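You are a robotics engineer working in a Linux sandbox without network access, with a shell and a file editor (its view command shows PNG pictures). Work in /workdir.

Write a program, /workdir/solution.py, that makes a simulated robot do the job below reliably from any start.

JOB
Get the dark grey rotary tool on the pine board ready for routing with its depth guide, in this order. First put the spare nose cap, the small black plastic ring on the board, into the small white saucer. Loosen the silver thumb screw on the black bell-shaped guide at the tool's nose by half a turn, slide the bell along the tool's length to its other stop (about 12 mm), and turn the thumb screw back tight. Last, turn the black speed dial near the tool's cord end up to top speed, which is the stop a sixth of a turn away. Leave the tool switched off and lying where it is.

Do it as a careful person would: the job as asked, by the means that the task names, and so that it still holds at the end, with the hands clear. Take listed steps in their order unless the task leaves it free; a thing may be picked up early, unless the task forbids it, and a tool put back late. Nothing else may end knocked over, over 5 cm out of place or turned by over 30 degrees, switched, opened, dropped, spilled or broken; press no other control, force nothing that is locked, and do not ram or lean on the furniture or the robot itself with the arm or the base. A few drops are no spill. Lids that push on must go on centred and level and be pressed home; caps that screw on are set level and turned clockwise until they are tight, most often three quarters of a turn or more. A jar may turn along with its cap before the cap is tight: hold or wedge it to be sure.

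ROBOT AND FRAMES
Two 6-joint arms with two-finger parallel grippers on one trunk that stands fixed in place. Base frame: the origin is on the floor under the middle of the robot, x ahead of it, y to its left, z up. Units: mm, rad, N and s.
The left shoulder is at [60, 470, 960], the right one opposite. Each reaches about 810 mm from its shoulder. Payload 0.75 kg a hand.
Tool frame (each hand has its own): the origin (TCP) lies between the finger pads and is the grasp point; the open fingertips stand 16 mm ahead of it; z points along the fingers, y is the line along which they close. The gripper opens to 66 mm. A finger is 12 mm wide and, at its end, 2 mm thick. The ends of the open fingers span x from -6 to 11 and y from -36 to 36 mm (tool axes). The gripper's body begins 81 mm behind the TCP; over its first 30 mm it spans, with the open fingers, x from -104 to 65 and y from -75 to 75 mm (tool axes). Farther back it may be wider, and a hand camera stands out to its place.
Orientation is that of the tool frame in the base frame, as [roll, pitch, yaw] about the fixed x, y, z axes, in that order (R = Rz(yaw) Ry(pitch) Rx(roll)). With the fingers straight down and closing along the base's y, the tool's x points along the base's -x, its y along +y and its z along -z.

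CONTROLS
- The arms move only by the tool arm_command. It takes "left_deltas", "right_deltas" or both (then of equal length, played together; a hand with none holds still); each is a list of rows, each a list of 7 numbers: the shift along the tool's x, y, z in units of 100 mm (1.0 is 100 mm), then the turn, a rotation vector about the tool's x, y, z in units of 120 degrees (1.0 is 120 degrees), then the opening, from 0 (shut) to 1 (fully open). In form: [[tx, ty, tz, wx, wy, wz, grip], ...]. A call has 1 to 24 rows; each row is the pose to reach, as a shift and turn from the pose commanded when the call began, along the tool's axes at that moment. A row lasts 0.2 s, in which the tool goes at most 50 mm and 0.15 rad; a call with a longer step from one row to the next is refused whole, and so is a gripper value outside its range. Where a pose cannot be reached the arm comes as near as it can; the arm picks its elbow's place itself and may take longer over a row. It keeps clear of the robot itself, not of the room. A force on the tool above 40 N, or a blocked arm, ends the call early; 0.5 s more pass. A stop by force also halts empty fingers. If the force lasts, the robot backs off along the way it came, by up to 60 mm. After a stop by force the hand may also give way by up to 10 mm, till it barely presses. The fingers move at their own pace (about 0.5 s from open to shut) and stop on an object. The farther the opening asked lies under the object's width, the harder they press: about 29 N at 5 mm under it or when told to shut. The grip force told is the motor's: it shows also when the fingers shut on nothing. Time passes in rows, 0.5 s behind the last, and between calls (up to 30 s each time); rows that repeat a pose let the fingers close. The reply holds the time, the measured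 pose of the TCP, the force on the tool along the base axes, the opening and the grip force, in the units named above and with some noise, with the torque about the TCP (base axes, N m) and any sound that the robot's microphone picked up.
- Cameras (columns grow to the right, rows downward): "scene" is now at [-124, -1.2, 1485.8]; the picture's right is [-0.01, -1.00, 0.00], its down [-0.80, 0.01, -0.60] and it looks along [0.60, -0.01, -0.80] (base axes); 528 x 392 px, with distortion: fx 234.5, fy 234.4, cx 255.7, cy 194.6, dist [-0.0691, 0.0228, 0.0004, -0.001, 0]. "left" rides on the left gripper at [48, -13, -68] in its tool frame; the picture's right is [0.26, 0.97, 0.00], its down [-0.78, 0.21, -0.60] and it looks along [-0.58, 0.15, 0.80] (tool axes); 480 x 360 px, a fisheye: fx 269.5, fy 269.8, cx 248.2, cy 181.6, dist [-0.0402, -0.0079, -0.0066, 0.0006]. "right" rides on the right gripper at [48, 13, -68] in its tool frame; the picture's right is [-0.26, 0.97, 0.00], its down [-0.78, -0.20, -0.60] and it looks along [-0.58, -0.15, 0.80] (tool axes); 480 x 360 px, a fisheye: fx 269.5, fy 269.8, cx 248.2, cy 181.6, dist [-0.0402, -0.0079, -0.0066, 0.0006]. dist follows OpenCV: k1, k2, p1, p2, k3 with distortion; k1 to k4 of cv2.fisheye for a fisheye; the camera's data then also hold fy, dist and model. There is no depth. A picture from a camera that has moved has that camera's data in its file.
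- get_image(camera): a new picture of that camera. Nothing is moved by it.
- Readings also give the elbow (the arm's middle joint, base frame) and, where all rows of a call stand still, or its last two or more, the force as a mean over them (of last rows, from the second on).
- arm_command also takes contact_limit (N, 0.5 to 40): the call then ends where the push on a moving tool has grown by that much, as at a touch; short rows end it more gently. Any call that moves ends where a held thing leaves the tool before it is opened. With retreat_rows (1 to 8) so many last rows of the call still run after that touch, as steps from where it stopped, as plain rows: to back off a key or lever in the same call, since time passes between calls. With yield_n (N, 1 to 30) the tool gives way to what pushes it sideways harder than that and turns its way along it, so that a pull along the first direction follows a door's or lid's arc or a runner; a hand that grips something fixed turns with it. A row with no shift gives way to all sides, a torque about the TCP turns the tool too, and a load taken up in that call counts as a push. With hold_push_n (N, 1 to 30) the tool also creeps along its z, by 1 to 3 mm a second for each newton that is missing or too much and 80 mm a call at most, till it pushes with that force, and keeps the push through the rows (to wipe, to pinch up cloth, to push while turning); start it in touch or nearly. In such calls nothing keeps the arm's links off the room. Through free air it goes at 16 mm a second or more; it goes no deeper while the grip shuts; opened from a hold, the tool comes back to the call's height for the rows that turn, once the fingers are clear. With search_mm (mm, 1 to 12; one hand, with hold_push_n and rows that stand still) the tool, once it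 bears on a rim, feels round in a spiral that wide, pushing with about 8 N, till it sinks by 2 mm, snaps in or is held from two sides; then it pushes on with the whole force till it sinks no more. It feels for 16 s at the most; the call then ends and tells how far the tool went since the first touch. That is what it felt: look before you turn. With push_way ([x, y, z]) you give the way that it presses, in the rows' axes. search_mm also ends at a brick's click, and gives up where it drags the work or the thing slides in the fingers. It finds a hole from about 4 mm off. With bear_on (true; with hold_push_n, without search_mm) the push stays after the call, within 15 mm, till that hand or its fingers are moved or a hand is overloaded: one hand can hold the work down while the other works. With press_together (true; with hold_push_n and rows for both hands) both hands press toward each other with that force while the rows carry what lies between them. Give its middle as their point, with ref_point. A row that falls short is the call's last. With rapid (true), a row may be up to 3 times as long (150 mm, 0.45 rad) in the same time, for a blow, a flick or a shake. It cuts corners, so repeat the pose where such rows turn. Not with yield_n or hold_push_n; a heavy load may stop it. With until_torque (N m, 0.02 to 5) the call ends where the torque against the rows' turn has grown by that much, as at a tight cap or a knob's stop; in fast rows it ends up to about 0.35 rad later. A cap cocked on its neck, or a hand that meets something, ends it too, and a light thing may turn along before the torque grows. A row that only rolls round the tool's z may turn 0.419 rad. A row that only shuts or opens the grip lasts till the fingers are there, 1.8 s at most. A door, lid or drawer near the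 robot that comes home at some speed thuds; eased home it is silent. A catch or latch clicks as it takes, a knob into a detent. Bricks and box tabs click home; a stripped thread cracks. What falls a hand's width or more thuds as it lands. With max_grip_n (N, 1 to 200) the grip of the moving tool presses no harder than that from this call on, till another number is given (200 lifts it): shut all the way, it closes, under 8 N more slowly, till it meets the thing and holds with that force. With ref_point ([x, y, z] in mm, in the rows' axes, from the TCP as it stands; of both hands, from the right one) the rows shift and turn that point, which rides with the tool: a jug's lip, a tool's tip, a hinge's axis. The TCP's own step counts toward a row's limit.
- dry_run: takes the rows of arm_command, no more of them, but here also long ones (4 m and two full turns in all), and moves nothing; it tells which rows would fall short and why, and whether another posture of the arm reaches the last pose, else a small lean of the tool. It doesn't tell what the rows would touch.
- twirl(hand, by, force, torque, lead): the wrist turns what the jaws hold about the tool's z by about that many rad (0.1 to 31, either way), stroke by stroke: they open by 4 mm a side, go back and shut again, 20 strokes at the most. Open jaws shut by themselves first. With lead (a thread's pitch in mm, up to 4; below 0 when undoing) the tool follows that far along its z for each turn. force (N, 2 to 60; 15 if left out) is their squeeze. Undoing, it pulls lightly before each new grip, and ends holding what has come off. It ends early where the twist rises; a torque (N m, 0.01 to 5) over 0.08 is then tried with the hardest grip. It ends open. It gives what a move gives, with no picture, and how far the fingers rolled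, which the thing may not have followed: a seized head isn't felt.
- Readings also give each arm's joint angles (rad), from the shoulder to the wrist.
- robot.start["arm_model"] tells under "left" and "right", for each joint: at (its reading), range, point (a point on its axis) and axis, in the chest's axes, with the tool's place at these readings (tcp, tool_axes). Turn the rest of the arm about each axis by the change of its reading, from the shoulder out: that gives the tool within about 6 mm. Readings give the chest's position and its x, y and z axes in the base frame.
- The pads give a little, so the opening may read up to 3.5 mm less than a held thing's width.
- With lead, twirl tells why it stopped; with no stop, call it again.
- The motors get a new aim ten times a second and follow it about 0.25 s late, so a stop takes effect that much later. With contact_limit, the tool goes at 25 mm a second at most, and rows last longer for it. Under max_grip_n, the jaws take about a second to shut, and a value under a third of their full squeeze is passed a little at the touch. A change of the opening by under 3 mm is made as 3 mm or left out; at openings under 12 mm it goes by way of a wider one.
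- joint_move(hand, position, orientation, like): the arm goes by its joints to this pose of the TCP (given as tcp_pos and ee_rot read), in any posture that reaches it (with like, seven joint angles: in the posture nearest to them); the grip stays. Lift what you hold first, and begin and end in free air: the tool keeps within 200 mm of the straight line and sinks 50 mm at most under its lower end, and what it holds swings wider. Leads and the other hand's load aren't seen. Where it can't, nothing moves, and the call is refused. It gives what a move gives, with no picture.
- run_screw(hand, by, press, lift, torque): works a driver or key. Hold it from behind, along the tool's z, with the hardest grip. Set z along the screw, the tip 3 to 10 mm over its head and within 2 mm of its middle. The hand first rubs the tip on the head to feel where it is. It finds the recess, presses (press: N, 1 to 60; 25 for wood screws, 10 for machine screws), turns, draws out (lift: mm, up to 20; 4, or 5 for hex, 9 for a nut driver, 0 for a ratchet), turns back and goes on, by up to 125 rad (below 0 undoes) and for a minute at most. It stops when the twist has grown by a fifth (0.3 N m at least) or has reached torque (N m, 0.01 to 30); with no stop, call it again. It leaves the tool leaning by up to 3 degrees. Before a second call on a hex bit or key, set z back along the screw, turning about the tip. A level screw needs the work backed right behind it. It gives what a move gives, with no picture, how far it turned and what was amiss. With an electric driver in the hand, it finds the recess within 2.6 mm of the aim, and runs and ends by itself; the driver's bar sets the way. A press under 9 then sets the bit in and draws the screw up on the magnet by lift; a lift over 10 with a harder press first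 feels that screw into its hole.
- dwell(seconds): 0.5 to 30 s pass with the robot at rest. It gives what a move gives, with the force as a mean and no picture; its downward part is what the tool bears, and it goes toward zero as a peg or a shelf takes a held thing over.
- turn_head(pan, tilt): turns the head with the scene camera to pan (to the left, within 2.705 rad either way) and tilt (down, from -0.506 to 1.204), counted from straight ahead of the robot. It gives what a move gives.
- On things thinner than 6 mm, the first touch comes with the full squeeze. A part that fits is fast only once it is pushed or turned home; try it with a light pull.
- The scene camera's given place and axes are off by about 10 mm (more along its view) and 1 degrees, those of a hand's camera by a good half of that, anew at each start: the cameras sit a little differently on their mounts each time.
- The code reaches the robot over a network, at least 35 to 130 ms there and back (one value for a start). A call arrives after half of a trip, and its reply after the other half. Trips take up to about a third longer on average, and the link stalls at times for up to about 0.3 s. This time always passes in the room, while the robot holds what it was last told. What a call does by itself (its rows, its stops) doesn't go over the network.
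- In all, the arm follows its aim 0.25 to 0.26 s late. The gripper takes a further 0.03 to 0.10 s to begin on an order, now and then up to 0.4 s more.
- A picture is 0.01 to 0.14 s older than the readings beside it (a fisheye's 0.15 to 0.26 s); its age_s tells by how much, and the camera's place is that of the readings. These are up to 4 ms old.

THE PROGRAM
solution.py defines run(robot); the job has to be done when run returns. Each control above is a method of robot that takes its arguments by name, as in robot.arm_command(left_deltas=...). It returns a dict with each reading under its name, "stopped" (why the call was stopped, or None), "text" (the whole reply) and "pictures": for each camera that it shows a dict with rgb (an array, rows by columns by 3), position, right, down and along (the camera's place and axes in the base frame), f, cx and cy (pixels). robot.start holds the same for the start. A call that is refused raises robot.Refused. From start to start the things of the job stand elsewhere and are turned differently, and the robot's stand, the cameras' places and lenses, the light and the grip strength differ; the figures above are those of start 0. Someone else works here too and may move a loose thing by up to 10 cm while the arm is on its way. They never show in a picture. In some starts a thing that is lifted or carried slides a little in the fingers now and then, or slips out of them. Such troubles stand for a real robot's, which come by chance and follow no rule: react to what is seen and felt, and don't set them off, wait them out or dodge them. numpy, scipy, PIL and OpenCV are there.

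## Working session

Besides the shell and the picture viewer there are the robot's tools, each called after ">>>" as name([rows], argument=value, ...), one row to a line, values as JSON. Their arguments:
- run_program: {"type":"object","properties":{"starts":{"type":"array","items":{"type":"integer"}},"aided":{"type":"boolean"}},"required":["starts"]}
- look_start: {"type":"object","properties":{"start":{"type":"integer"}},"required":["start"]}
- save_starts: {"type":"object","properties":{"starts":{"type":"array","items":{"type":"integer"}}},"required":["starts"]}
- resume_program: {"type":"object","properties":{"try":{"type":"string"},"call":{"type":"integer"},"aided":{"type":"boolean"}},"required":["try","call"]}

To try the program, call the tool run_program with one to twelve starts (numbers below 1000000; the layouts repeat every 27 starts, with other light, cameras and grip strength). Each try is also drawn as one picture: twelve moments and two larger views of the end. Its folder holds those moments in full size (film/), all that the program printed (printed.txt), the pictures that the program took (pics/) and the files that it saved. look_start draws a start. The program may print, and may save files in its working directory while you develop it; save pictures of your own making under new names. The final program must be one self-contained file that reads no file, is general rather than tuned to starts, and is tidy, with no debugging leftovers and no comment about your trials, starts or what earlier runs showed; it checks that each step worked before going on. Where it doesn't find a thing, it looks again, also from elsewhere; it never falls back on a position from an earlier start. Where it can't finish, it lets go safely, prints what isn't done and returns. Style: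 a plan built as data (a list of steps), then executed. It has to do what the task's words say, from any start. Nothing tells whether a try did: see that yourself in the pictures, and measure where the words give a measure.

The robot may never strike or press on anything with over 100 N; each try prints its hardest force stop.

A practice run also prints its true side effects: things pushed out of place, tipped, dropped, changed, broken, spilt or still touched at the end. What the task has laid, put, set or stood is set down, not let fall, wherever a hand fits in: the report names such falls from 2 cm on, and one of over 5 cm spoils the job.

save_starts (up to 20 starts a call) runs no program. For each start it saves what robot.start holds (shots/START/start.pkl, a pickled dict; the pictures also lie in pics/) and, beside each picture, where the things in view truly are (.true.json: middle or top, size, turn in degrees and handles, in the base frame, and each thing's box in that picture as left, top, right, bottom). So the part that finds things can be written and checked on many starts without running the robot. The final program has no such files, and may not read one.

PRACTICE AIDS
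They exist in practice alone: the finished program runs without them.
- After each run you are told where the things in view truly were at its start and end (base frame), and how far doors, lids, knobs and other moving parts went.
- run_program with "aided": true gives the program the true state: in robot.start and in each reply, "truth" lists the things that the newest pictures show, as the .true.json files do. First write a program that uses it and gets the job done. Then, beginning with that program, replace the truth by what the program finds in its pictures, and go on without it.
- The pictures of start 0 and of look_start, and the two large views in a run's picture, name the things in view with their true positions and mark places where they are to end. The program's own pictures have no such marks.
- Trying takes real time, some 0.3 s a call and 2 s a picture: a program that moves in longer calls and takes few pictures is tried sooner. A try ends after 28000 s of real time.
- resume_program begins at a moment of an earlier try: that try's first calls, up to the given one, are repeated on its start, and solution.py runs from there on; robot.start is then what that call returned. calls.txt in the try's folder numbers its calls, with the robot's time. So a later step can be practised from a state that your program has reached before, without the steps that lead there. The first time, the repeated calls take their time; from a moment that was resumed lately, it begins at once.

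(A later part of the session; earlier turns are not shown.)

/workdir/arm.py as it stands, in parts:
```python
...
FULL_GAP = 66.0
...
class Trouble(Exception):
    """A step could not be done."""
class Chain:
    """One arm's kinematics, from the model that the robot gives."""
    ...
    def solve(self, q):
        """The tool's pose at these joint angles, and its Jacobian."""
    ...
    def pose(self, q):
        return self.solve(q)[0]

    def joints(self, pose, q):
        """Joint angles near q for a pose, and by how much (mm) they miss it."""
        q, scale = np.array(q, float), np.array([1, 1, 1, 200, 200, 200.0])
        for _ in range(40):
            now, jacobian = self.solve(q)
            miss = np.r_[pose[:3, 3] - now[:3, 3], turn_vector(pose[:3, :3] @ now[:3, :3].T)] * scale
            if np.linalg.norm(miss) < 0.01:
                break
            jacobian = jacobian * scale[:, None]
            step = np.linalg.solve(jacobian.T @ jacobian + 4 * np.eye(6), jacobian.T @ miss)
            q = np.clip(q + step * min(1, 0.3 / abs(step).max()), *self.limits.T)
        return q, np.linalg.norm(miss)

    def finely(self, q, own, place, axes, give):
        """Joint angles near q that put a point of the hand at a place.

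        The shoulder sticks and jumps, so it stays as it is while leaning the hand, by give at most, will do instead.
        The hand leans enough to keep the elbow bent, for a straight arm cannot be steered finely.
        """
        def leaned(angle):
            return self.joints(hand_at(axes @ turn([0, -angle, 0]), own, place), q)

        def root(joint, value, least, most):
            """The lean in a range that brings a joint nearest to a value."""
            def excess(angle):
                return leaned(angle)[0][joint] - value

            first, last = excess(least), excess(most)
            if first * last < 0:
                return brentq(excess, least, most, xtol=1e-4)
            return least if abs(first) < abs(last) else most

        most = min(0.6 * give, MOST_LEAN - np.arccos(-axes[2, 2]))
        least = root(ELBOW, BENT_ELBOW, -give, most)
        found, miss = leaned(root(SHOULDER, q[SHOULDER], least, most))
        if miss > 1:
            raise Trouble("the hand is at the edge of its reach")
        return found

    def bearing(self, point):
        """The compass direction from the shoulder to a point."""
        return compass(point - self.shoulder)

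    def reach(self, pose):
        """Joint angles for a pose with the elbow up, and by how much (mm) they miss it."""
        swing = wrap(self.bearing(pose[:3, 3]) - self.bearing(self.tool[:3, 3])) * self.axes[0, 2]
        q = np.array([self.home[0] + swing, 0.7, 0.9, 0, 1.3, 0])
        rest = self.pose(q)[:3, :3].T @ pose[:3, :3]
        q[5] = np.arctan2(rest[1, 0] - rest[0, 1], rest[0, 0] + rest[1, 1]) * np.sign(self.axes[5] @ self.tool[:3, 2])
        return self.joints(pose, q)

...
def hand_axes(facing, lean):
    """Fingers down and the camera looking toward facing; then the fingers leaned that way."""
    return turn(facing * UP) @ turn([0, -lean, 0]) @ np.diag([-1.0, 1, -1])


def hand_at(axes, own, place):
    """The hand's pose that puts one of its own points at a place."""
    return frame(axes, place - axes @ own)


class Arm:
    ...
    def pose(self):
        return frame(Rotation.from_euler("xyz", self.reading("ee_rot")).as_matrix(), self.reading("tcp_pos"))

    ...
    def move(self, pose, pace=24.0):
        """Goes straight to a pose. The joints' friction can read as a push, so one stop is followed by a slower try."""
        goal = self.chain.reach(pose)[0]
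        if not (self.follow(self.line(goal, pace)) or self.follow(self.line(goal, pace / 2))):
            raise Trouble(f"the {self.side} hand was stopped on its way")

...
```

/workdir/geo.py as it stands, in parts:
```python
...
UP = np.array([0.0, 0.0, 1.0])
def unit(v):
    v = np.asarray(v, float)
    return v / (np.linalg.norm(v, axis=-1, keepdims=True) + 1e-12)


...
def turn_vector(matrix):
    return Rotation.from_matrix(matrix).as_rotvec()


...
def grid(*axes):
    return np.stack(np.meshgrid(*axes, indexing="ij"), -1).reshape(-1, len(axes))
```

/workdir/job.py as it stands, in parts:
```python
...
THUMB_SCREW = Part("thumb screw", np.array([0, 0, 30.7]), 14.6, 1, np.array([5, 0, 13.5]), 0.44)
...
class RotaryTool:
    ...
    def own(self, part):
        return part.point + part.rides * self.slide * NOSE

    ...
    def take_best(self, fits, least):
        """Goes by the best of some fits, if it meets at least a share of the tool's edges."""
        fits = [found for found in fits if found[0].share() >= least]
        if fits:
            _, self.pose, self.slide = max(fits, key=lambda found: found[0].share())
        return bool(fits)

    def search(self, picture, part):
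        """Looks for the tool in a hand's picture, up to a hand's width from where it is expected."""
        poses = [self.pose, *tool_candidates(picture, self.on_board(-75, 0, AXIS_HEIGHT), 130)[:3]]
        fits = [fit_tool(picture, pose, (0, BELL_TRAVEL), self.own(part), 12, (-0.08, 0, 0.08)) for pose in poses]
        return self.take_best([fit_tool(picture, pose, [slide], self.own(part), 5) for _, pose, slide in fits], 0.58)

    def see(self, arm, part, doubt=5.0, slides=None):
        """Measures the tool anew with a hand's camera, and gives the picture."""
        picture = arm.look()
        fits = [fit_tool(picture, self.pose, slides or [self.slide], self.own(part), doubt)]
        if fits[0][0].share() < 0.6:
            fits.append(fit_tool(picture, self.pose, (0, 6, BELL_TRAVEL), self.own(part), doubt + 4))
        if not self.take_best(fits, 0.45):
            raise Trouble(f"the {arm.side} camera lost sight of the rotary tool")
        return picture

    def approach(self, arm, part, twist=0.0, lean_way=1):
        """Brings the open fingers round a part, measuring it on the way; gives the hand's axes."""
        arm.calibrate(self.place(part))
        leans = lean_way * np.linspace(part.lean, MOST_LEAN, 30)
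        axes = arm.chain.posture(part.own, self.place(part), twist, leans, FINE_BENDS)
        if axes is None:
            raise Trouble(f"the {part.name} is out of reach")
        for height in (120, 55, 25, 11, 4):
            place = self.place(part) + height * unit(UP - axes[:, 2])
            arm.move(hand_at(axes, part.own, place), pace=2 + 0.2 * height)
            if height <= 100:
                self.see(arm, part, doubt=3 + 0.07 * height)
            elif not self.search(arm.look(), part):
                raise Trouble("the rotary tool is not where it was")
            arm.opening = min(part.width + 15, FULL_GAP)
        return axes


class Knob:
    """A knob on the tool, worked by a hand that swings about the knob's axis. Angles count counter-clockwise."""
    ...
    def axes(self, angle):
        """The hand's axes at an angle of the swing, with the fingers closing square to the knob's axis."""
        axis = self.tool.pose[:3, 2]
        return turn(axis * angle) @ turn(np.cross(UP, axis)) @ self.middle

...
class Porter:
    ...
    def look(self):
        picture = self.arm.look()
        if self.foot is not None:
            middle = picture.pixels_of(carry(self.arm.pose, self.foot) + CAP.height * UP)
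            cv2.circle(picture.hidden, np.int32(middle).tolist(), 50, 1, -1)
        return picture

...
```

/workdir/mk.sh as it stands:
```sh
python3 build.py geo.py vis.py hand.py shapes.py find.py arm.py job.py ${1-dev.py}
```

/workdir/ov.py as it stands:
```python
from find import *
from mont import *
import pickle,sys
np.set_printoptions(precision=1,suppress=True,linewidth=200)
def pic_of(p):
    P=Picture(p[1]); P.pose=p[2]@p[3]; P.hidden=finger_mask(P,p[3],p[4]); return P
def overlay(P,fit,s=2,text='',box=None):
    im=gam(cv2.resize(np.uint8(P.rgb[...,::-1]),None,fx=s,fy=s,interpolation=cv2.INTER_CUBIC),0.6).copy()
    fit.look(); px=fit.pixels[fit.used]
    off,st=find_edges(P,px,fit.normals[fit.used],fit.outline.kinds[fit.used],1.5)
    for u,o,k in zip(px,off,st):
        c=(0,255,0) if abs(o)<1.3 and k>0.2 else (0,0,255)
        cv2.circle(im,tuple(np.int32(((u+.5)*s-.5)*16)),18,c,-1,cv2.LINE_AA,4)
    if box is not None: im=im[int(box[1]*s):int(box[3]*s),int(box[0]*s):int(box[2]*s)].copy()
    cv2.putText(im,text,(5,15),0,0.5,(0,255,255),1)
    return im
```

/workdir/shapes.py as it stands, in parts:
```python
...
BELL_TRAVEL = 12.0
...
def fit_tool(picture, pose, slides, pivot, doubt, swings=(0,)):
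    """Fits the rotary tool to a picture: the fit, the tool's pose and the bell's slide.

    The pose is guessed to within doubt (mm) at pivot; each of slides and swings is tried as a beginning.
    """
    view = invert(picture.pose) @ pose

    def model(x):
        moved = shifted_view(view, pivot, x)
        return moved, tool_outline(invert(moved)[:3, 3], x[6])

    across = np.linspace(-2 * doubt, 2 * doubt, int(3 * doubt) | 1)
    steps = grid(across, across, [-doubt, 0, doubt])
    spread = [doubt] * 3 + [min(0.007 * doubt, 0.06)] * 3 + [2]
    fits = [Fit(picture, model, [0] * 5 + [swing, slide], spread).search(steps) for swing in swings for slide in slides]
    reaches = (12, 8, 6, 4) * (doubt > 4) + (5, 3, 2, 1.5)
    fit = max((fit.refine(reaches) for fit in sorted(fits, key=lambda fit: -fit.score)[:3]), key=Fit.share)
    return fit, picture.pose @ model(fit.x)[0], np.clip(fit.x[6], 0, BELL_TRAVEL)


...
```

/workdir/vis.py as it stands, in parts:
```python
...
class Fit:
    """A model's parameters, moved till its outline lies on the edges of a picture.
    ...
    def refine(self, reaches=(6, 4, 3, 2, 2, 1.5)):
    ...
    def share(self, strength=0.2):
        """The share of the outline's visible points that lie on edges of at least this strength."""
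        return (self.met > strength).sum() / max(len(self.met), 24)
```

```bash
cd /workdir && cp shapes.py shapes_v28.py && python3 - <<'E'
s=open('shapes.py').read()
old=s[s.index("    across = np.linspace(-2 * doubt"):s.index("    return fit, picture.pose @ model")]
new='''    across = np.linspace(-2 * doubt, 2 * doubt, int(3 * doubt) | 1)
    spread = [doubt] * 3 + [min(0.007 * doubt, 0.06)] * 3 + [2]
    fits = [Fit(picture, model, [0] * 5 + [swing, slide], spread).search(grid(across, across, [depth]))
            for swing in swings for slide in slides for depth in (-doubt, 0, doubt)]
    reaches = (12, 8, 6, 4) * (doubt > 4) + (5, 3, 2, 1.5)
    fit = max((fit.refine(reaches) for fit in sorted(fits, key=lambda fit: -fit.score)[:5]), key=Fit.share)
'''
s=s.replace(old,new)
s=s.replace("The pose is guessed to within doubt (mm) at pivot; each of slides and swings is tried as a beginning.","The pose is guessed to within doubt (mm) at pivot; each of slides and swings is tried at three distances.")
open('shapes.py','w').write(s)
s=open('job.py').read()
old=s[s.index("        picture = arm.look()\n        fits = [fit_tool(picture, self.pose, slides"):s.index("        if not self.take_best(fits, 0.45)")]
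new='''        picture, pivot = arm.look(), self.own(part)
        fits = [fit_tool(picture, self.pose, slides or [self.slide], pivot, doubt)]
        if fits[0][0].share() < 0.63:
            fits.append(fit_tool(picture, self.pose, (0, 6, BELL_TRAVEL), pivot, doubt + 4))
        fits += [fit_tool(picture, pose, [slide], pivot, doubt) for _, pose, slide in fits]
'''
s=s.replace(old,new)
old=s[s.index("        for height in (120, 55, 25, 11, 4):"):s.index("        return axes\n\n\nclass Knob")]
new='''        arm.move(hand_at(axes, part.own + [0, 0, 120], self.place(part)))
        if not self.search(arm.look(), part):
            raise Trouble("the rotary tool is not where it was")
        arm.opening = min(part.width + 15, FULL_GAP)
        for distance, steepness in ((55, 0.5), (25, 1), (11, 1), (4, 1)):
            place = self.place(part) + distance * unit(steepness * UP - axes[:, 2])
            arm.move(hand_at(axes, part.own, place), pace=2 + 0.2 * distance)
            self.see(arm, part, doubt=3 + 0.07 * distance)
'''
s=s.replace(old,new)
open('job.py','w').write(s)
E
cat rp.py; cat rs.py
```

```text
# replay the dial-phase pictures with the present model
import sys,pickle,importlib,re
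from ov import *
import job, shapes
from job import *
from multiprocessing import Pool
def seqs(run):
    out=[];cur=None
    for l in open(f'runs/{run}/printed.txt'):
        if l.startswith('=='):
            cur=[] if sys.argv[1] in l else None
            if cur is not None: out.append(cur)
        m=re.match(r'  see (\d+)',l)
        if m and cur is not None: cur.append(int(m.group(1)))
    return out
class A:
    side='x'
    def look(s): return s.P
def one(run):
    pics,lags,hist=pickle.load(open(f'runs/{run}/log.pkl','rb'))
    part=SPEED_DIAL if 'dial' in sys.argv[1] else THUMB_SCREW
    rows=[];txt=''
    for seq in seqs(run):
        if len(seq)<3: continue
        t=RotaryTool(pics[seq[0]][6][0]); t.slide=pics[seq[0]][6][1]; a=A()
        sh=[0]
        old=t.take_best
        def tb(fits,least):
            sh[0]=max(f[0].share() for f in fits); return old(fits,least)
        t.take_best=tb
        for k,i in enumerate(seq[1:]):
            a.P=pic_of(pics[i]); b=t.place(part); b0=t.pose
            try: t.see(a,part,doubt=[6.85,4.75,3.8,3.3][k] if k<4 else 5.0)
            except Trouble: txt+=' LOST%d'%i
            if k>=3: rows.append([i,sh[0],*(t.place(part)-b),np.degrees(np.linalg.norm(turn_vector(b0[:3,:3].T@t.pose[:3,:3]))),t.slide,*(carry(invert(pics[i][2]),t.place(part)) if abs(pics[i][4]-part.width+1)<1.5 else [np.nan]*3)])
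    return run,np.array(rows),txt
if __name__=='__main__':
    allr=[]
    for run,r,txt in Pool(2).imap(one,sys.argv[2:]):
        if len(r)==0: continue
        allr.append(r); k=abs(r[:,4]).argmax()
        print(run,len(r),'share %.2f min %.2f'%(r[:,1].mean(),r[:,1].min()),'rms',np.sqrt((r[:,2:6]**2).mean(0)).round(2),'worst z %.1f at %d'%(r[k,4],r[k,0]),'minslide %.0f'%r[:,6].min(),'inhand',np.nanmean(r[:,7:],0),np.nanstd(r[:,7:],0),txt)
    r=np.concatenate(allr); print('ALL share %.3f'%r[:,1].mean(),['%.2f'%x for x in np.sqrt((r[:,2:6]**2).mean(0))],np.nanmean(r[:,7:],0).tolist(),np.nanstd(r[:,7:],0).tolist())
# replay the searches
import sys,pickle,re
from ov import *
from job import *
from multiprocessing import Pool
def one(run):
    pics,lags,hist=pickle.load(open(f'runs/{run}/log.pkl','rb')); out=[]
    for l in open(f'runs/{run}/printed.txt'):
        if l.startswith('=='): step=l
        m=re.match(r'  see (\d+). sh (\S+)',l)
        if m and m.group(2).count('/')>=2:
            i=int(m.group(1)); p=pics[i]; t=RotaryTool(p[6][2]); part=TOOL_BODY if 'body' in step else SPEED_DIAL if 'dial' in step else THUMB_SCREW
            old=t.take_best; sh=[]
            def tb(fits,least): sh[:]=[(f[0].share(),np.linalg.norm((f[1]-p[6][0])[:3,3])) for f in fits]; return old(fits,least)
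            t.take_best=tb; ok=t.search(pic_of(p),part)
            good=max([s for s,d in sh if d<8],default=0); bad=max([s for s,d in sh if d>=8],default=0)
            out.append((good,bad,max(map(float,m.group(2).split('/'))),np.linalg.norm(t.place(part)-carry(p[6][0],part.point+part.rides*p[6][1]*NOSE))))
    return run,np.array(out)
if __name__=='__main__':
    for run,o in Pool(2).imap(one,sys.argv[1:]): print(run,' '.join('%.2f(%.2f)/%.2f d%.1f |'%(a,c,b,d) for a,b,c,d in o))
```

```bash
cd /workdir && export OMP_NUM_THREADS=1; time python3 rs.py 029_start{64,44} 028_start{54,55,56,57,58,59}; time python3 rp.py dial 029_start{64,44} 028_start{54,55,56,57,58,59}
```

```text
029_start64 0.86(0.86)/0.51 d0.0 | 0.84(0.84)/0.38 d0.0 | 0.72(0.72)/0.45 d0.1 | 0.84(0.83)/0.47 d0.1 |
029_start44 0.85(0.84)/0.39 d0.0 | 0.83(0.83)/0.32 d0.0 | 0.76(0.76)/0.71 d0.1 | 0.81(0.80)/0.48 d0.0 |
028_start54 0.83(0.83)/0.46 d0.4 | 0.76(0.75)/0.41 d0.0 | 0.73(0.73)/0.49 d0.0 | 0.78(0.78)/0.51 d0.1 |
028_start55 0.81(0.81)/0.53 d0.0 | 0.82(0.82)/0.35 d0.5 | 0.76(0.76)/0.44 d0.0 | 0.83(0.82)/0.40 d0.0 |
028_start56 0.82(0.82)/0.36 d0.0 | 0.84(0.94)/0.35 d0.7 | 0.74(0.74)/0.44 d0.0 | 0.85(0.84)/0.37 d0.1 |
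028_start57 0.77(0.77)/0.44 d0.0 | 0.96(0.96)/0.35 d0.0 | 0.72(0.72)/0.44 d0.1 | 0.85(0.85)/0.37 d0.0 |
028_start58 0.93(0.93)/0.48 d0.0 | 0.84(0.84)/0.40 d0.0 | 0.79(0.79)/0.45 d0.0 | 0.82(0.82)/0.50 d0.0 |
028_start59 0.78(0.77)/0.28 d0.2 | 0.86(0.86)/0.32 d0.0 | 0.71(0.71)/0.40 d0.0 | 0.84(0.84)/0.41 d0.0 |
029_start64 12 share 0.82 min 0.77 rms [1.2 1.7 0.5 1.2] worst z -1.1 at 82 minslide 12 inhand [ 3.7  0.2 13.5] [1.3 0.1 0.2] 
029_start44 12 share 0.83 min 0.76 rms [0.9 0.7 0.9 0.6] worst z 1.4 at 83 minslide 12 inhand [ 3.7  0.  13.1] [0.6 0.2 0.5] 
028_start54 12 share 0.89 min 0.79 rms [1.3 0.7 0.7 0.7] worst z -1.5 at 87 minslide 12 inhand [ 3.6  0.1 13.3] [0.8 0.1 0.3] 
028_start55 12 share 0.84 min 0.79 rms [0.9 2.4 1.3 0.7] worst z 2.3 at 89 minslide 12 inhand [ 5.4  0.5 14.6] [0.9 0.1 0.3] 
028_start56 12 share 0.86 min 0.78 rms [0.6 0.4 0.9 1. ] worst z 1.5 at 87 minslide 12 inhand [ 5.1 -0.1 13.7] [0.5 0.1 0.5] 
028_start57 12 share 0.90 min 0.84 rms [0.3 1.4 0.8 0.8] worst z 2.0 at 85 minslide 12 inhand [ 5.4  0.1 14.2] [0.7 0.  0.3] 
028_start58 12 share 0.84 min 0.78 rms [0.6 0.5 1.  0.4] worst z 1.7 at 80 minslide 12 inhand [ 4.6  0.2 13.5] [0.8 0.1 0.2] 
028_start59 12 share 0.86 min 0.79 rms [1.4 1.  1.7 0.5] worst z -3.1 at 86 minslide 12 inhand [ 4.3  0.3 13.4] [0.8 0.1 0.3] 
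ALL share 0.856 ['0.98', '1.28', '1.03', '0.77'] [4.468417436555056, 0.175536258543751, 13.663911114322826] [1.118607235826559, 0.2029541132236534, 0.5795252464409614]
real	2m50.470s
user	5m21.501s
sys	0m11.730s

real	1m1.731s
user	2m1.087s
sys	0m0.450s
```

```bash
cd /workdir && python3 - <<'E'
s=open('arm.py').read()
old=s[s.index("    def joints(self"):s.index("    def finely(self")]
new='''    def joints(self, pose, q):
        """Joint angles near q for a pose, and by how much (mm) they miss it."""
        q, scale = np.array(q, float), np.array([1, 1, 1, 200, 200, 200.0])
        for _ in range(40):
            now, jacobian = self.solve(q)
            miss = np.r_[pose[:3, 3] - now[:3, 3], turn_vector(pose[:3, :3] @ now[:3, :3].T)] * scale
            if np.linalg.norm(miss) < 0.01:
                break
            jacobian = jacobian * scale[:, None]
            free = np.clip(q + 1e-6 * np.sign(miss @ jacobian), *self.limits.T) != q
            jacobian = jacobian * free
            step = np.linalg.solve(jacobian.T @ jacobian + 4 * np.eye(6), jacobian.T @ miss)
            q = np.clip(q + step * min(1, 0.3 / max(abs(step).max(), 1e-9)), *self.limits.T)
        return q, np.linalg.norm(miss)

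'''
open('arm_new.py','w').write(s.replace(old,new))
E
cat > t_ik.py <<'E'
import pickle,time
import arm, arm_new
from job import *
np.set_printoptions(precision=2,suppress=True,linewidth=200)
st=pickle.load(open('shots/10/start.pkl','rb'))
own=THUMB_SCREW.own
for mod in (arm,arm_new):
    ch=mod.Chain(st,'right'); print(mod.__name__)
    for lean in (0.8,0.7,0.6,0.5,0.4,0.3,0.1):
        place=np.array([513,87,843.])
        q,m=ch.reach(hand_at(hand_axes(ch.bearing(place)-0.45,lean),own,place)); print(lean,q,'%.1f'%m)
a,b=arm.Chain(st,'right'),arm_new.Chain(st,'right'); rng=np.random.default_rng(0); bad=0; n=0; worst=[[],[]]
for k in range(1500):
    place=rng.uniform([300,-400,780],[650,150,1000]); pose=hand_at(hand_axes(a.bearing(place)+rng.uniform(-.6,.6),rng.uniform(0,0.96)),own,place)
    (qa,ma),(qb,mb)=a.reach(pose),b.reach(pose)
    if ma<0.5 or mb<0.5:
        n+=1
        if abs(qa-qb).max()>0.01: bad+=1; print(qa,ma,qb,mb)
    else: worst[0].append(ma); worst[1].append(mb)
print(n,bad,np.percentile(worst,[50,90,100],axis=1))
E
python3 t_ik.py | tail -30
```

```text
arm
0.8 [ 1.    1.07  0.68 -0.59  0.76  0.86] 0.0
0.7 [ 0.98  1.16  0.41 -0.42  0.96  0.68] 18.0
0.6 [ 0.97  1.16  0.36 -0.3   1.33  0.52] 74.9
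0.5 [ 0.94  1.16  0.36 -0.32  2.14  0.15] 298.7
0.4 [ 0.92  1.16  0.36 -0.29  2.14  0.06] 293.0
0.3 [ 0.91  1.16  0.36 -0.26  2.14  0.05] 283.9
0.1 [ 0.89  1.16  0.36 -0.13  2.14  0.23] 257.0
arm_new
0.8 [ 1.    1.07  0.68 -0.59  0.76  0.86] 0.0
0.7 [ 0.98  1.16  0.46 -0.43  0.94  0.7 ] 1.5
0.6 [ 0.97  1.16  0.43 -0.34  1.    0.62] 12.5
0.5 [ 0.95  1.16  0.41 -0.26  1.06  0.57] 24.2
0.4 [ 0.94  1.16  0.39 -0.2   1.12  0.53] 36.4
0.3 [ 0.92  1.16  0.37 -0.14  1.18  0.5 ] 49.1
0.1 [ 0.9   1.16  0.36 -0.04  1.27  0.46] 75.3
1201 0 [[260.01  43.68]
 [375.24 105.43]
 [648.21 184.37]]
```

```bash
cd /workdir && mv arm_new.py arm.py && python3 - <<'E'
s=open('arm.py').read()
s=s.replace('''            jacobian = jacobian * scale[:, None]
            free = np.clip(q + 1e-6 * np.sign(miss @ jacobian), *self.limits.T) != q
            jacobian = jacobian * free
''','''            jacobian = jacobian * scale[:, None]
            at_limit = np.clip(q + np.sign(miss @ jacobian), *self.limits.T) == q
            jacobian[:, at_limit] = 0
''')
open('arm.py','w').write(s)
s=open('job.py').read()
old=s[s.index("        arm.move(hand_at(axes, part.own + [0, 0, 120]"):s.index("        arm.opening = min(part.width + 15")]
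new='''        for distance in (120, 165, 90):
            arm.move(hand_at(axes, part.own + [0, 0, distance], self.place(part)))
            if self.search(arm.look(), part):
                break
        else:
            raise Trouble("the rotary tool is not where it was")
'''
s=s.replace(old,new)
open('job.py','w').write(s)
E
sed -i 's/import arm, arm_new/import arm, arm as arm_new/' t_ik.py; python3 t_ik.py | sed -n '1,8p;17,20p'; sh mk.sh
```

```text
arm
0.8 [ 1.    1.07  0.68 -0.59  0.76  0.86] 0.0
0.7 [ 0.98  1.16  0.46 -0.43  0.94  0.7 ] 1.5
0.6 [ 0.97  1.16  0.43 -0.34  1.    0.62] 12.5
0.5 [ 0.95  1.16  0.41 -0.26  1.06  0.57] 24.2
0.4 [ 0.94  1.16  0.39 -0.2   1.12  0.53] 36.4
0.3 [ 0.92  1.16  0.37 -0.14  1.18  0.5 ] 49.1
0.1 [ 0.9   1.16  0.36 -0.04  1.27  0.46] 75.3
1201 0 [[ 43.68  43.68]
 [105.43 105.43]
 [184.37 184.37]]
```

>>> run_program(starts=[34,88,91,61,98,66,67,68,75], aided=true)

```text
start 34: the program ran to its end; ended at 492 s after 243 calls; force stops 0; side effects: none; picture: runs/030_start34/film.png
truly, at the start (base frame, mm): nose cap middle [565.0, -26.0, 786.0], turned 90.0 degrees; oil saucer middle [444.0, 16.0, 794.0], turned -2.0 degrees; depth guide bell middle [510.0, 60.0, 812.0], slid to -0.0 (shut 0.0, open 12.0); rotary tool speed dial middle [510.0, 223.0, 835.0], turned to 120.0 degrees (shut 0.0, open 180.0); rotary tool power switch middle [510.0, 189.0, 834.0], slid to 0.0 (shut 0.0, open 13.0); rotary tool middle [510.0, 186.0, 805.0], turned -180.0 degrees; depth guide middle [510.0, 79.0, 808.0], turned -180.0 degrees; pine board middle [487.0, 133.0, 769.0], turned 104.0 degrees; collet wrench middle [460.0, -37.0, 780.0], turned 99.0 degrees; spiral cutting bit middle [509.0, -8.0, 780.0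], turned 163.0 degrees; disc grinding stone middle [528.0, -34.0, 785.0], turned -74.0 degrees
truly, at the end (base frame, mm): nose cap middle [442.0, 14.0, 794.0], turned 110.0 degrees; oil saucer middle [438.0, 11.0, 794.0], turned -8.0 degrees; depth guide thumb screw middle [512.0, 64.0, 838.0], turned to 0.0 degrees (shut 0.0, open 180.0); depth guide bell middle [512.0, 47.0, 812.0], slid to 12.0 (shut 0.0, open 12.0); rotary tool speed dial middle [507.0, 221.0, 836.0], turned to 180.0 degrees (shut 0.0, open 180.0); rotary tool power switch middle [508.0, 187.0, 835.0], slid to -0.0 (shut 0.0, open 13.0); rotary tool middle [508.0, 185.0, 806.0], turned -178.0 degrees; shaft lock button middle [511.0, 105.0, 825.0], slid to -0.0 (shut 0.0, open 3.0); pine board middle [487.0, 132.0, 769.0], turned 104.0 degrees; depth guide middle [511.0, 78.0, 808.0], turned -178.0 degrees
truly, parts that move: depth guide bell slides from 0 (shut) to 12 (open) mm: -0 at the start, -0 to 12 on the way, 12 at the end; rotary tool speed dial turns from 0 (shut) to 180 (open) degrees: 120 at the start, 119.8 to 180 on the way, 180 at the end; rotary tool power switch slides from 0 (shut) to 13 (open) mm: 0 at the start, 0 to 0 on the way, -0 at the end; depth guide thumb screw turns from 0 (shut) to 180 (open) degrees: 0 at the start, 0 to 180 on the way, 0 at the end; shaft lock button slides from 0 (shut) to 3 (open) mm: -0 at the start, -0 to -0 on the way, -0 at the end; collet nut turns from 0 (shut) to 180 (open) degrees: 0 at the start, 0 to 0 on the way, 0 at the end; rotary tool spindle turns from 0 (shut) to 360 (open) degrees: 0 at the start, 0 to 0 on the way, -0 at the end
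................................................................................................................................................................................................................................................................................................................................................................................................................................................................................................................................................................................................................................................................................................................................................................................................................................................................................................................................................................................................................................................................................................................................................................................................................................................................................................................................................................................................................................................................................................................................................................................................................................................................................................................................................................................................................................................................................................................................................................................................................................................................................................................................................................................................................................................................................................................................................................................................................................................................................................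...................................................................................................

start 88: the program ran to its end; ended at 477 s after 239 calls; force stops 0; side effects: none; picture: runs/030_start88/film.png
truly, at the start (base frame, mm): nose cap middle [565.0, -26.0, 786.0], turned 90.0 degrees; oil saucer middle [444.0, 16.0, 794.0], turned -2.0 degrees; depth guide bell middle [510.0, 60.0, 812.0], slid to -0.0 (shut 0.0, open 12.0); rotary tool speed dial middle [510.0, 223.0, 835.0], turned to 120.0 degrees (shut 0.0, open 180.0); rotary tool power switch middle [510.0, 189.0, 834.0], slid to 0.0 (shut 0.0, open 13.0); rotary tool middle [510.0, 186.0, 805.0], turned -180.0 degrees; pine board middle [487.0, 133.0, 769.0], turned 104.0 degrees; depth guide middle [510.0, 79.0, 808.0], turned -180.0 degrees; spiral cutting bit middle [509.0, -8.0, 780.0], turned 163.0 degrees; collet wrench middle [460.0, -37.0, 780.0], turned 99.0 degrees; disc grinding stone middle [528.0, -34.0, 785.0], turned -74.0 degrees
truly, at the end (base frame, mm): nose cap middle [440.0, 8.0, 794.0], turned 101.0 degrees; oil saucer middle [435.0, 9.0, 794.0], turned -11.0 degrees; depth guide bell middle [506.0, 48.0, 812.0], slid to 12.0 (shut 0.0, open 12.0); rotary tool speed dial middle [508.0, 222.0, 836.0], turned to 180.0 degrees (shut 0.0, open 180.0); rotary tool middle [507.0, 185.0, 806.0], turned 179.0 degrees; shaft lock button middle [506.0, 106.0, 825.0], slid to -0.0 (shut 0.0, open 3.0); pine board middle [487.0, 133.0, 769.0], turned 104.0 degrees; depth guide middle [506.0, 78.0, 808.0], turned 179.0 degrees
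truly, parts that move: depth guide bell slides from 0 (shut) to 12 (open) mm: -0 at the start, -0 to 12 on the way, 12 at the end; rotary tool speed dial turns from 0 (shut) to 180 (open) degrees: 120 at the start, 120 to 180 on the way, 180 at the end; rotary tool power switch slides from 0 (shut) to 13 (open) mm: 0 at the start, 0 to 0 on the way, -0 at the end; depth guide thumb screw turns from 0 (shut) to 180 (open) degrees: 0 at the start, 0 to 180 on the way, 0 at the end; shaft lock button slides from 0 (shut) to 3 (open) mm: -0 at the start, -0 to -0 on the way, -0 at the end; collet nut turns from 0 (shut) to 180 (open) degrees: 0 at the start, 0 to 0 on the way, 0 at the end; rotary tool spindle turns from 0 (shut) to 360 (open) degrees: 0 at the start, 0 to 0 on the way, -0 at the end
.......................................................................................................................................................................................................................................................................................................................................................................................................................................................................................................................................................................................................................................................................................................................................................................................................................................................................................................................................................................................................................................................................................................................................................................................................................................................................................................................................................................................................................................................................................................................................................................................................................................................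............................................................................................................................................................................................................................................................................................................................................................................................................................................................................................................................................................................................................................................................................................................................................................................................................................................................................................................................................

start 91: the program ran to its end; ended at 494 s after 252 calls; force stops 0; side effects: none; picture: runs/030_start91/film.png
truly, at the start (base frame, mm): nose cap middle [565.0, -26.0, 786.0], turned 90.0 degrees; oil saucer middle [424.0, 107.0, 794.0], turned 174.0 degrees; depth guide bell middle [510.0, 60.0, 812.0], slid to -0.0 (shut 0.0, open 12.0); rotary tool speed dial middle [510.0, 223.0, 835.0], turned to 120.0 degrees (shut 0.0, open 180.0); rotary tool power switch middle [510.0, 189.0, 834.0], slid to 0.0 (shut 0.0, open 13.0); rotary tool middle [510.0, 186.0, 805.0], turned -180.0 degrees; collet wrench middle [460.0, -37.0, 780.0], turned 99.0 degrees; depth guide middle [510.0, 79.0, 808.0], turned -180.0 degrees; pine board middle [487.0, 133.0, 769.0], turned 104.0 degrees; spiral cutting bit middle [509.0, -8.0, 780.0], turned 163.0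 degrees; disc grinding stone middle [528.0, -34.0, 785.0], turned -74.0 degrees
truly, at the end (base frame, mm): nose cap middle [426.0, 111.0, 794.0], turned 127.0 degrees; oil saucer middle [423.0, 105.0, 794.0], turned 172.0 degrees; depth guide thumb screw middle [517.0, 63.0, 838.0], turned to 0.1 degrees (shut 0.0, open 180.0); depth guide bell middle [518.0, 46.0, 812.0], slid to 12.0 (shut 0.0, open 12.0); rotary tool speed dial middle [508.0, 220.0, 836.0], turned to 180.0 degrees (shut 0.0, open 180.0); rotary tool power switch middle [510.0, 186.0, 835.0], slid to -0.0 (shut 0.0, open 13.0); rotary tool middle [510.0, 184.0, 806.0], turned -177.0 degrees; shaft lock button middle [515.0, 104.0, 825.0], slid to -0.0 (shut 0.0, open 3.0); pine board middle [487.0, 132.0, 769.0], turned 104.0 degrees; depth guide middle [516.0, 77.0, 808.0], turned -177.0 degrees
truly, parts that move: depth guide bell slides from 0 (shut) to 12 (open) mm: -0 at the start, -0 to 12 on the way, 12 at the end; rotary tool speed dial turns from 0 (shut) to 180 (open) degrees: 120 at the start, 120 to 180 on the way, 180 at the end; rotary tool power switch slides from 0 (shut) to 13 (open) mm: 0 at the start, 0 to 0 on the way, -0 at the end; depth guide thumb screw turns from 0 (shut) to 180 (open) degrees: 0 at the start, 0 to 180 on the way, 0.1 at the end; shaft lock button slides from 0 (shut) to 3 (open) mm: -0 at the start, -0 to -0 on the way, -0 at the end; collet nut turns from 0 (shut) to 180 (open) degrees: 0 at the start, 0 to 0 on the way, 0 at the end; rotary tool spindle turns from 0 (shut) to 360 (open) degrees: 0 at the start, 0 to 0 on the way, 0 at the end
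................................................................................................................................................................................................................................................................................................................................................................................................................................................................................................................................................................................................................................................................................................................................................................................................................................................................................................................................................................................................................................................................................................................................................................................................................................................................................................................................................................................................................................................................................................................................................................................................................................................................................................................................................................................................................................................................................................................................................................................................................................................................................................................................................................................................................................................................................................................................................................................................................................................................................................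...................................................................................................

start 61: the program ran to its end; ended at 511 s after 247 calls; force stops 0; side effects: none; picture: runs/030_start61/film.png
truly, at the start (base frame, mm): nose cap middle [565.0, -26.0, 786.0], turned 90.0 degrees; oil saucer middle [444.0, 16.0, 794.0], turned -2.0 degrees; depth guide bell middle [510.0, 60.0, 812.0], slid to -0.0 (shut 0.0, open 12.0); rotary tool speed dial middle [510.0, 223.0, 835.0], turned to 120.0 degrees (shut 0.0, open 180.0); rotary tool power switch middle [510.0, 189.0, 834.0], slid to 0.0 (shut 0.0, open 13.0); shaft lock button middle [510.0, 106.0, 825.0], slid to -0.0 (shut 0.0, open 3.0); rotary tool middle [510.0, 186.0, 805.0], turned -180.0 degrees; depth guide middle [510.0, 79.0, 808.0], turned -180.0 degrees; pine board middle [487.0, 133.0, 769.0], turned 104.0 degrees; collet wrench middle [460.0, -37.0, 780.0], turned 99.0 degrees; disc grinding stone middle [528.0, -34.0, 785.0], turned -74.0 degrees
truly, at the end (base frame, mm): nose cap middle [443.0, 8.0, 794.0], turned 106.0 degrees; oil saucer middle [437.0, 8.0, 794.0], turned -12.0 degrees; depth guide bell middle [508.0, 47.0, 812.0], slid to 12.0 (shut 0.0, open 12.0); rotary tool speed dial middle [507.0, 221.0, 836.0], turned to 180.0 degrees (shut 0.0, open 180.0); rotary tool middle [507.0, 185.0, 806.0], turned -180.0 degrees; shaft lock button middle [508.0, 105.0, 825.0], slid to -0.0 (shut 0.0, open 3.0); pine board middle [487.0, 132.0, 769.0], turned 104.0 degrees; depth guide middle [508.0, 78.0, 808.0], turned -180.0 degrees
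truly, parts that move: depth guide bell slides from 0 (shut) to 12 (open) mm: -0 at the start, -0 to 12 on the way, 12 at the end; rotary tool speed dial turns from 0 (shut) to 180 (open) degrees: 120 at the start, 120 to 180 on the way, 180 at the end; rotary tool power switch slides from 0 (shut) to 13 (open) mm: 0 at the start, 0 to 0 on the way, -0 at the end; shaft lock button slides from 0 (shut) to 3 (open) mm: -0 at the start, -0 to -0 on the way, -0 at the end; depth guide thumb screw turns from 0 (shut) to 180 (open) degrees: 0 at the start, 0 to 180 on the way, 0 at the end; collet nut turns from 0 (shut) to 180 (open) degrees: 0 at the start, 0 to 0 on the way, 0 at the end; rotary tool spindle turns from 0 (shut) to 360 (open) degrees: 0 at the start, 0 to 0 on the way, -0 at the end
.......................................................................................................................................................................................................................................................................................................................................................................................................................................................................................................................................................................................................................................................................................................................................................................................................................................................................................................................................................................................................................................................................................................................................................................................................................................................................................................................................................................................................................................................................................................................................................................................................................................................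............................................................................................................................................................................................................................................................................................................................................................................................................................................................................................................................................................................................................................................................................................................................................................................................................................................................................................................................................

start 98: the program ran to its end; ended at 529 s after 262 calls; force stops 0; side effects: none; picture: runs/030_start98/film.png
truly, at the start (base frame, mm): nose cap middle [615.0, -76.0, 786.0], turned 90.0 degrees; oil saucer middle [457.0, 109.0, 794.0], turned 130.0 degrees; depth guide thumb screw middle [560.0, 27.0, 838.0], turned to 0.0 degrees (shut 0.0, open 180.0); depth guide bell middle [560.0, 10.0, 812.0], slid to -0.0 (shut 0.0, open 12.0); rotary tool speed dial middle [560.0, 173.0, 835.0], turned to 120.0 degrees (shut 0.0, open 180.0); collet wrench middle [510.0, -87.0, 780.0], turned 99.0 degrees; spiral cutting bit middle [559.0, -58.0, 780.0], turned 163.0 degrees; disc grinding stone middle [578.0, -84.0, 785.0], turned -74.0 degrees; depth guide middle [560.0, 29.0, 808.0], turned -180.0 degrees; rotary tool power switch middle [560.0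, 139.0, 834.0], slid to 0.0 (shut 0.0, open 13.0); rotary tool middle [560.0, 136.0, 805.0], turned -180.0 degrees; pine board middle [537.0, 83.0, 769.0], turned 104.0 degrees
truly, at the end (base frame, mm): nose cap middle [467.0, 110.0, 794.0], turned 116.0 degrees; oil saucer middle [459.0, 105.0, 794.0], turned 128.0 degrees; depth guide bell middle [553.0, 0.0, 812.0], slid to 12.0 (shut 0.0, open 12.0); rotary tool speed dial middle [553.0, 174.0, 836.0], turned to 180.0 degrees (shut 0.0, open 180.0); rotary tool middle [553.0, 137.0, 806.0], turned 180.0 degrees; collet wrench middle [510.0, -87.0, 780.0], turned 99.0 degrees
truly, parts that move: depth guide thumb screw turns from 0 (shut) to 180 (open) degrees: 0 at the start, 0 to 180 on the way, 0 at the end; depth guide bell slides from 0 (shut) to 12 (open) mm: -0 at the start, -0 to 12 on the way, 12 at the end; rotary tool speed dial turns from 0 (shut) to 180 (open) degrees: 120 at the start, 120 to 180 on the way, 180 at the end; rotary tool power switch slides from 0 (shut) to 13 (open) mm: 0 at the start, 0 to 0 on the way, -0 at the end; shaft lock button slides from 0 (shut) to 3 (open) mm: -0 at the start, -0 to -0 on the way, -0 at the end; collet nut turns from 0 (shut) to 180 (open) degrees: 0 at the start, 0 to 0 on the way, 0 at the end; rotary tool spindle turns from 0 (shut) to 360 (open) degrees: 0 at the start, 0 to 0 on the way, 0 at the end
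................................................................................................................................................................................................................................................................................................................................................................................................................................................................................................................................................................................................................................................................................................................................................................................................................................................................................................................................................................................................................................................................................................................................................................................................................................................................................................................................................................................................................................................................................................................................................................................................................................................................................................................................................................................................................................................................................................................................................................................................................................................................................................................................................................................................................................................................................................................................................................................................................................................................................................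...................................................................................................

start 66: the program ran to its end; ended at 516 s after 250 calls; force stops 0; side effects: none; picture: runs/030_start66/film.png
truly, at the start (base frame, mm): nose cap middle [565.0, -76.0, 786.0], turned 90.0 degrees; oil saucer middle [412.0, 87.0, 794.0], turned -102.0 degrees; depth guide thumb screw middle [510.0, 27.0, 838.0], turned to 0.0 degrees (shut 0.0, open 180.0); depth guide bell middle [510.0, 10.0, 812.0], slid to -0.0 (shut 0.0, open 12.0); rotary tool speed dial middle [510.0, 173.0, 835.0], turned to 120.0 degrees (shut 0.0, open 180.0); rotary tool power switch middle [510.0, 139.0, 834.0], slid to 0.0 (shut 0.0, open 13.0); rotary tool middle [510.0, 136.0, 805.0], turned -180.0 degrees; depth guide middle [510.0, 29.0, 808.0], turned -180.0 degrees; pine board middle [487.0, 83.0, 769.0], turned 104.0 degrees; collet wrench middle [460.0, -87.0, 780.0], turned 99.0 degrees; rotary tool plug middle [735.0, -550.0, 808.0], turned 90.0 degrees
truly, at the end (base frame, mm): nose cap middle [414.0, 92.0, 794.0], turned 125.0 degrees; oil saucer middle [412.0, 87.0, 794.0], turned -102.0 degrees; depth guide bell middle [516.0, -3.0, 812.0], slid to 12.0 (shut 0.0, open 12.0); rotary tool speed dial middle [505.0, 171.0, 836.0], turned to 180.0 degrees (shut 0.0, open 180.0); rotary tool middle [508.0, 134.0, 806.0], turned -176.0 degrees; collet wrench middle [460.0, -87.0, 780.0], turned 99.0 degrees; shaft lock button middle [513.0, 55.0, 825.0], slid to -0.0 (shut 0.0, open 3.0); pine board middle [487.0, 83.0, 769.0], turned 104.0 degrees
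truly, parts that move: depth guide thumb screw turns from 0 (shut) to 180 (open) degrees: 0 at the start, 0 to 180 on the way, 0 at the end; depth guide bell slides from 0 (shut) to 12 (open) mm: -0 at the start, -0 to 12 on the way, 12 at the end; rotary tool speed dial turns from 0 (shut) to 180 (open) degrees: 120 at the start, 119.8 to 180 on the way, 180 at the end; rotary tool power switch slides from 0 (shut) to 13 (open) mm: 0 at the start, 0 to 0 on the way, -0 at the end; shaft lock button slides from 0 (shut) to 3 (open) mm: -0 at the start, -0 to -0 on the way, -0 at the end; collet nut turns from 0 (shut) to 180 (open) degrees: 0 at the start, 0 to 0 on the way, 0 at the end; rotary tool spindle turns from 0 (shut) to 360 (open) degrees: 0 at the start, 0 to 0 on the way, -0 at the end
.....................................................................................................................................................................................................................................................................................................................................................................................................................................................................................................................................................................................................................................................................................................................................................................................................................................................................................................................................................................................................................................................................................................................................................................................................................................................................................................................................................................................................................................................................................................................................................................................................................................................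..............................................................................................................................................................................................................................................................................................................................................................................................................................................................................................................................................................................................................................................................................................................................................................................................................................................................................................................................................

start 67: the program ran to its end; ended at 480 s after 237 calls; force stops 0; side effects: none; picture: runs/030_start67/film.png
truly, at the start (base frame, mm): nose cap middle [565.0, -126.0, 786.0], turned 90.0 degrees; oil saucer middle [421.0, 2.0, 794.0], turned -76.0 degrees; depth guide bell middle [510.0, -40.0, 812.0], slid to -0.0 (shut 0.0, open 12.0); rotary tool speed dial middle [510.0, 123.0, 835.0], turned to 120.0 degrees (shut 0.0, open 180.0); rotary tool power switch middle [510.0, 89.0, 834.0], slid to 0.0 (shut 0.0, open 13.0); rotary tool middle [510.0, 86.0, 805.0], turned -180.0 degrees; collet wrench middle [460.0, -137.0, 780.0], turned 99.0 degrees; pine board middle [487.0, 33.0, 769.0], turned 104.0 degrees; depth guide middle [510.0, -21.0, 808.0], turned -180.0 degrees; spiral cutting bit middle [509.0, -108.0, 780.0], turned 163.0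 degrees; disc grinding stone middle [528.0, -134.0, 785.0], turned -74.0 degrees
truly, at the end (base frame, mm): nose cap middle [423.0, 4.0, 794.0], turned 118.0 degrees; oil saucer middle [421.0, 2.0, 794.0], turned -76.0 degrees; depth guide bell middle [505.0, -53.0, 812.0], slid to 12.0 (shut 0.0, open 12.0); rotary tool speed dial middle [508.0, 121.0, 836.0], turned to 180.0 degrees (shut 0.0, open 180.0); collet wrench middle [460.0, -137.0, 780.0], turned 99.0 degrees; disc grinding stone middle [528.0, -134.0, 785.0], turned -74.0 degrees; rotary tool middle [507.0, 84.0, 806.0], turned 179.0 degrees
truly, parts that move: depth guide bell slides from 0 (shut) to 12 (open) mm: -0 at the start, -0 to 12 on the way, 12 at the end; rotary tool speed dial turns from 0 (shut) to 180 (open) degrees: 120 at the start, 119.3 to 180 on the way, 180 at the end; rotary tool power switch slides from 0 (shut) to 13 (open) mm: 0 at the start, 0 to 0 on the way, -0 at the end; depth guide thumb screw turns from 0 (shut) to 180 (open) degrees: 0 at the start, 0 to 180 on the way, 0 at the end; shaft lock button slides from 0 (shut) to 3 (open) mm: -0 at the start, -0 to -0 on the way, -0 at the end; collet nut turns from 0 (shut) to 180 (open) degrees: 0 at the start, 0 to 0 on the way, 0 at the end; rotary tool spindle turns from 0 (shut) to 360 (open) degrees: 0 at the start, 0 to 0 on the way, -0 at the end
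................................................................................................................................................................................................................................................................................................................................................................................................................................................................................................................................................................................................................................................................................................................................................................................................................................................................................................................................................................................................................................................................................................................................................................................................................................................................................................................................................................................................................................................................................................................................................................................................................................................................................................................................................................................................................................................................................................................................................................................................................................................................................................................................................................................................................................................................................................................................................................................................................................................................................................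...................................................................................................

start 68: the program ran to its end; ended at 498 s after 235 calls; force stops 0; side effects: none; picture: runs/030_start68/film.png
truly, at the start (base frame, mm): nose cap middle [565.0, -76.0, 786.0], turned 90.0 degrees; oil saucer middle [415.0, 47.0, 794.0], turned 94.0 degrees; depth guide bell middle [510.0, 10.0, 812.0], slid to -0.0 (shut 0.0, open 12.0); rotary tool speed dial middle [510.0, 173.0, 835.0], turned to 120.0 degrees (shut 0.0, open 180.0); rotary tool power switch middle [510.0, 139.0, 834.0], slid to 0.0 (shut 0.0, open 13.0); rotary tool middle [510.0, 136.0, 805.0], turned -180.0 degrees; depth guide middle [510.0, 29.0, 808.0], turned -180.0 degrees; pine board middle [487.0, 83.0, 769.0], turned 104.0 degrees; collet wrench middle [460.0, -87.0, 780.0], turned 99.0 degrees
truly, at the end (base frame, mm): nose cap middle [416.0, 50.0, 794.0], turned 117.0 degrees; oil saucer middle [415.0, 47.0, 794.0], turned 94.0 degrees; depth guide bell middle [503.0, -3.0, 812.0], slid to 12.0 (shut 0.0, open 12.0); rotary tool speed dial middle [505.0, 171.0, 836.0], turned to 180.0 degrees (shut 0.0, open 180.0); rotary tool middle [504.0, 135.0, 806.0], turned 179.0 degrees; collet wrench middle [460.0, -87.0, 780.0], turned 99.0 degrees; shaft lock button middle [504.0, 55.0, 825.0], slid to -0.0 (shut 0.0, open 3.0); pine board middle [487.0, 82.0, 769.0], turned 104.0 degrees
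truly, parts that move: depth guide bell slides from 0 (shut) to 12 (open) mm: -0 at the start, -0 to 12 on the way, 12 at the end; rotary tool speed dial turns from 0 (shut) to 180 (open) degrees: 120 at the start, 120 to 180 on the way, 180 at the end; rotary tool power switch slides from 0 (shut) to 13 (open) mm: 0 at the start, 0 to 0 on the way, -0 at the end; depth guide thumb screw turns from 0 (shut) to 180 (open) degrees: 0 at the start, 0 to 180 on the way, 0.4 at the end; shaft lock button slides from 0 (shut) to 3 (open) mm: -0 at the start, -0 to -0 on the way, -0 at the end; collet nut turns from 0 (shut) to 180 (open) degrees: 0 at the start, 0 to 0 on the way, 0 at the end; rotary tool spindle turns from 0 (shut) to 360 (open) degrees: 0 at the start, 0 to 0 on the way, -0 at the end
.....................................................................................................................................................................................................................................................................................................................................................................................................................................................................................................................................................................................................................................................................................................................................................................................................................................................................................................................................................................................................................................................................................................................................................................................................................................................................................................................................................................................................................................................................................................................................................................................................................................................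..............................................................................................................................................................................................................................................................................................................................................................................................................................................................................................................................................................................................................................................................................................................................................................................................................................................................................................................................................

start 75: the program ran to its end; ended at 491 s after 261 calls; force stops 0; side effects: none; picture: runs/030_start75/film.png
truly, at the start (base frame, mm): nose cap middle [515.0, -26.0, 786.0], turned 90.0 degrees; oil saucer middle [374.0, 33.0, 794.0], turned 93.0 degrees; depth guide bell middle [460.0, 61.0, 812.0], slid to -0.0 (shut 0.0, open 12.0); rotary tool speed dial middle [460.0, 223.0, 835.0], turned to 120.0 degrees (shut 0.0, open 180.0); collet wrench middle [410.0, -37.0, 780.0], turned 99.0 degrees; spiral cutting bit middle [459.0, -8.0, 780.0], turned 163.0 degrees; disc grinding stone middle [478.0, -34.0, 785.0], turned -74.0 degrees; rotary tool power switch middle [460.0, 189.0, 834.0], slid to 0.0 (shut 0.0, open 13.0); depth guide middle [460.0, 79.0, 808.0], turned -180.0 degrees; rotary tool middle [460.0, 186.0, 805.0], turned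 -180.0 degrees; pine board middle [437.0, 133.0, 769.0], turned 104.0 degrees
truly, at the end (base frame, mm): nose cap middle [373.0, 38.0, 794.0], turned 130.0 degrees; oil saucer middle [374.0, 34.0, 794.0], turned 94.0 degrees; depth guide thumb screw middle [453.0, 64.0, 838.0], turned to 0.4 degrees (shut 0.0, open 180.0); depth guide bell middle [453.0, 48.0, 812.0], slid to 12.0 (shut 0.0, open 12.0); rotary tool speed dial middle [459.0, 222.0, 836.0], turned to 180.0 degrees (shut 0.0, open 180.0); rotary tool middle [458.0, 185.0, 806.0], turned 178.0 degrees; shaft lock button middle [455.0, 106.0, 825.0], slid to -0.0 (shut 0.0, open 3.0); pine board middle [437.0, 133.0, 769.0], turned 104.0 degrees; depth guide middle [454.0, 78.0, 808.0], turned 178.0 degrees; rotary tool plug middle [685.0, -500.0, 808.0], turned 90.0 degrees; sanding drum middle [700.0, -410.0, 786.0], turned 90.0 degrees; wire brush wheel middle [700.0, -378.0, 784.0], turned 90.0 degrees; felt polishing bob middle [700.0, -346.0, 785.0], turned 90.0 degrees
truly, parts that move: depth guide bell slides from 0 (shut) to 12 (open) mm: -0 at the start, -0 to 12 on the way, 12 at the end; rotary tool speed dial turns from 0 (shut) to 180 (open) degrees: 120 at the start, 119.8 to 180 on the way, 180 at the end; rotary tool power switch slides from 0 (shut) to 13 (open) mm: 0 at the start, 0 to 0 on the way, -0 at the end; depth guide thumb screw turns from 0 (shut) to 180 (open) degrees: 0 at the start, 0 to 180 on the way, 0.4 at the end; shaft lock button slides from 0 (shut) to 3 (open) mm: -0 at the start, -0 to -0 on the way, -0 at the end; collet nut turns from 0 (shut) to 180 (open) degrees: 0 at the start, 0 to 0 on the way, 0 at the end; rotary tool spindle turns from 0 (shut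) to 360 (open) degrees: 0 at the start, 0 to 0 on the way, 0 at the end
.......................................................................................................................................................................................................................................................................................................................................................................................................................................................................................................................................................................................................................................................................................................................................................................................................................................................................................................................................................................................................................................................................................................................................................................................................................................................................................................................................................................................................................................................................................................................................................................................................................................................................................................................................................................................................................................................................................................................................................................................................................................................................................................................................................................................................................................................................................................................................................................................................................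............................................................................................................................................................................
```

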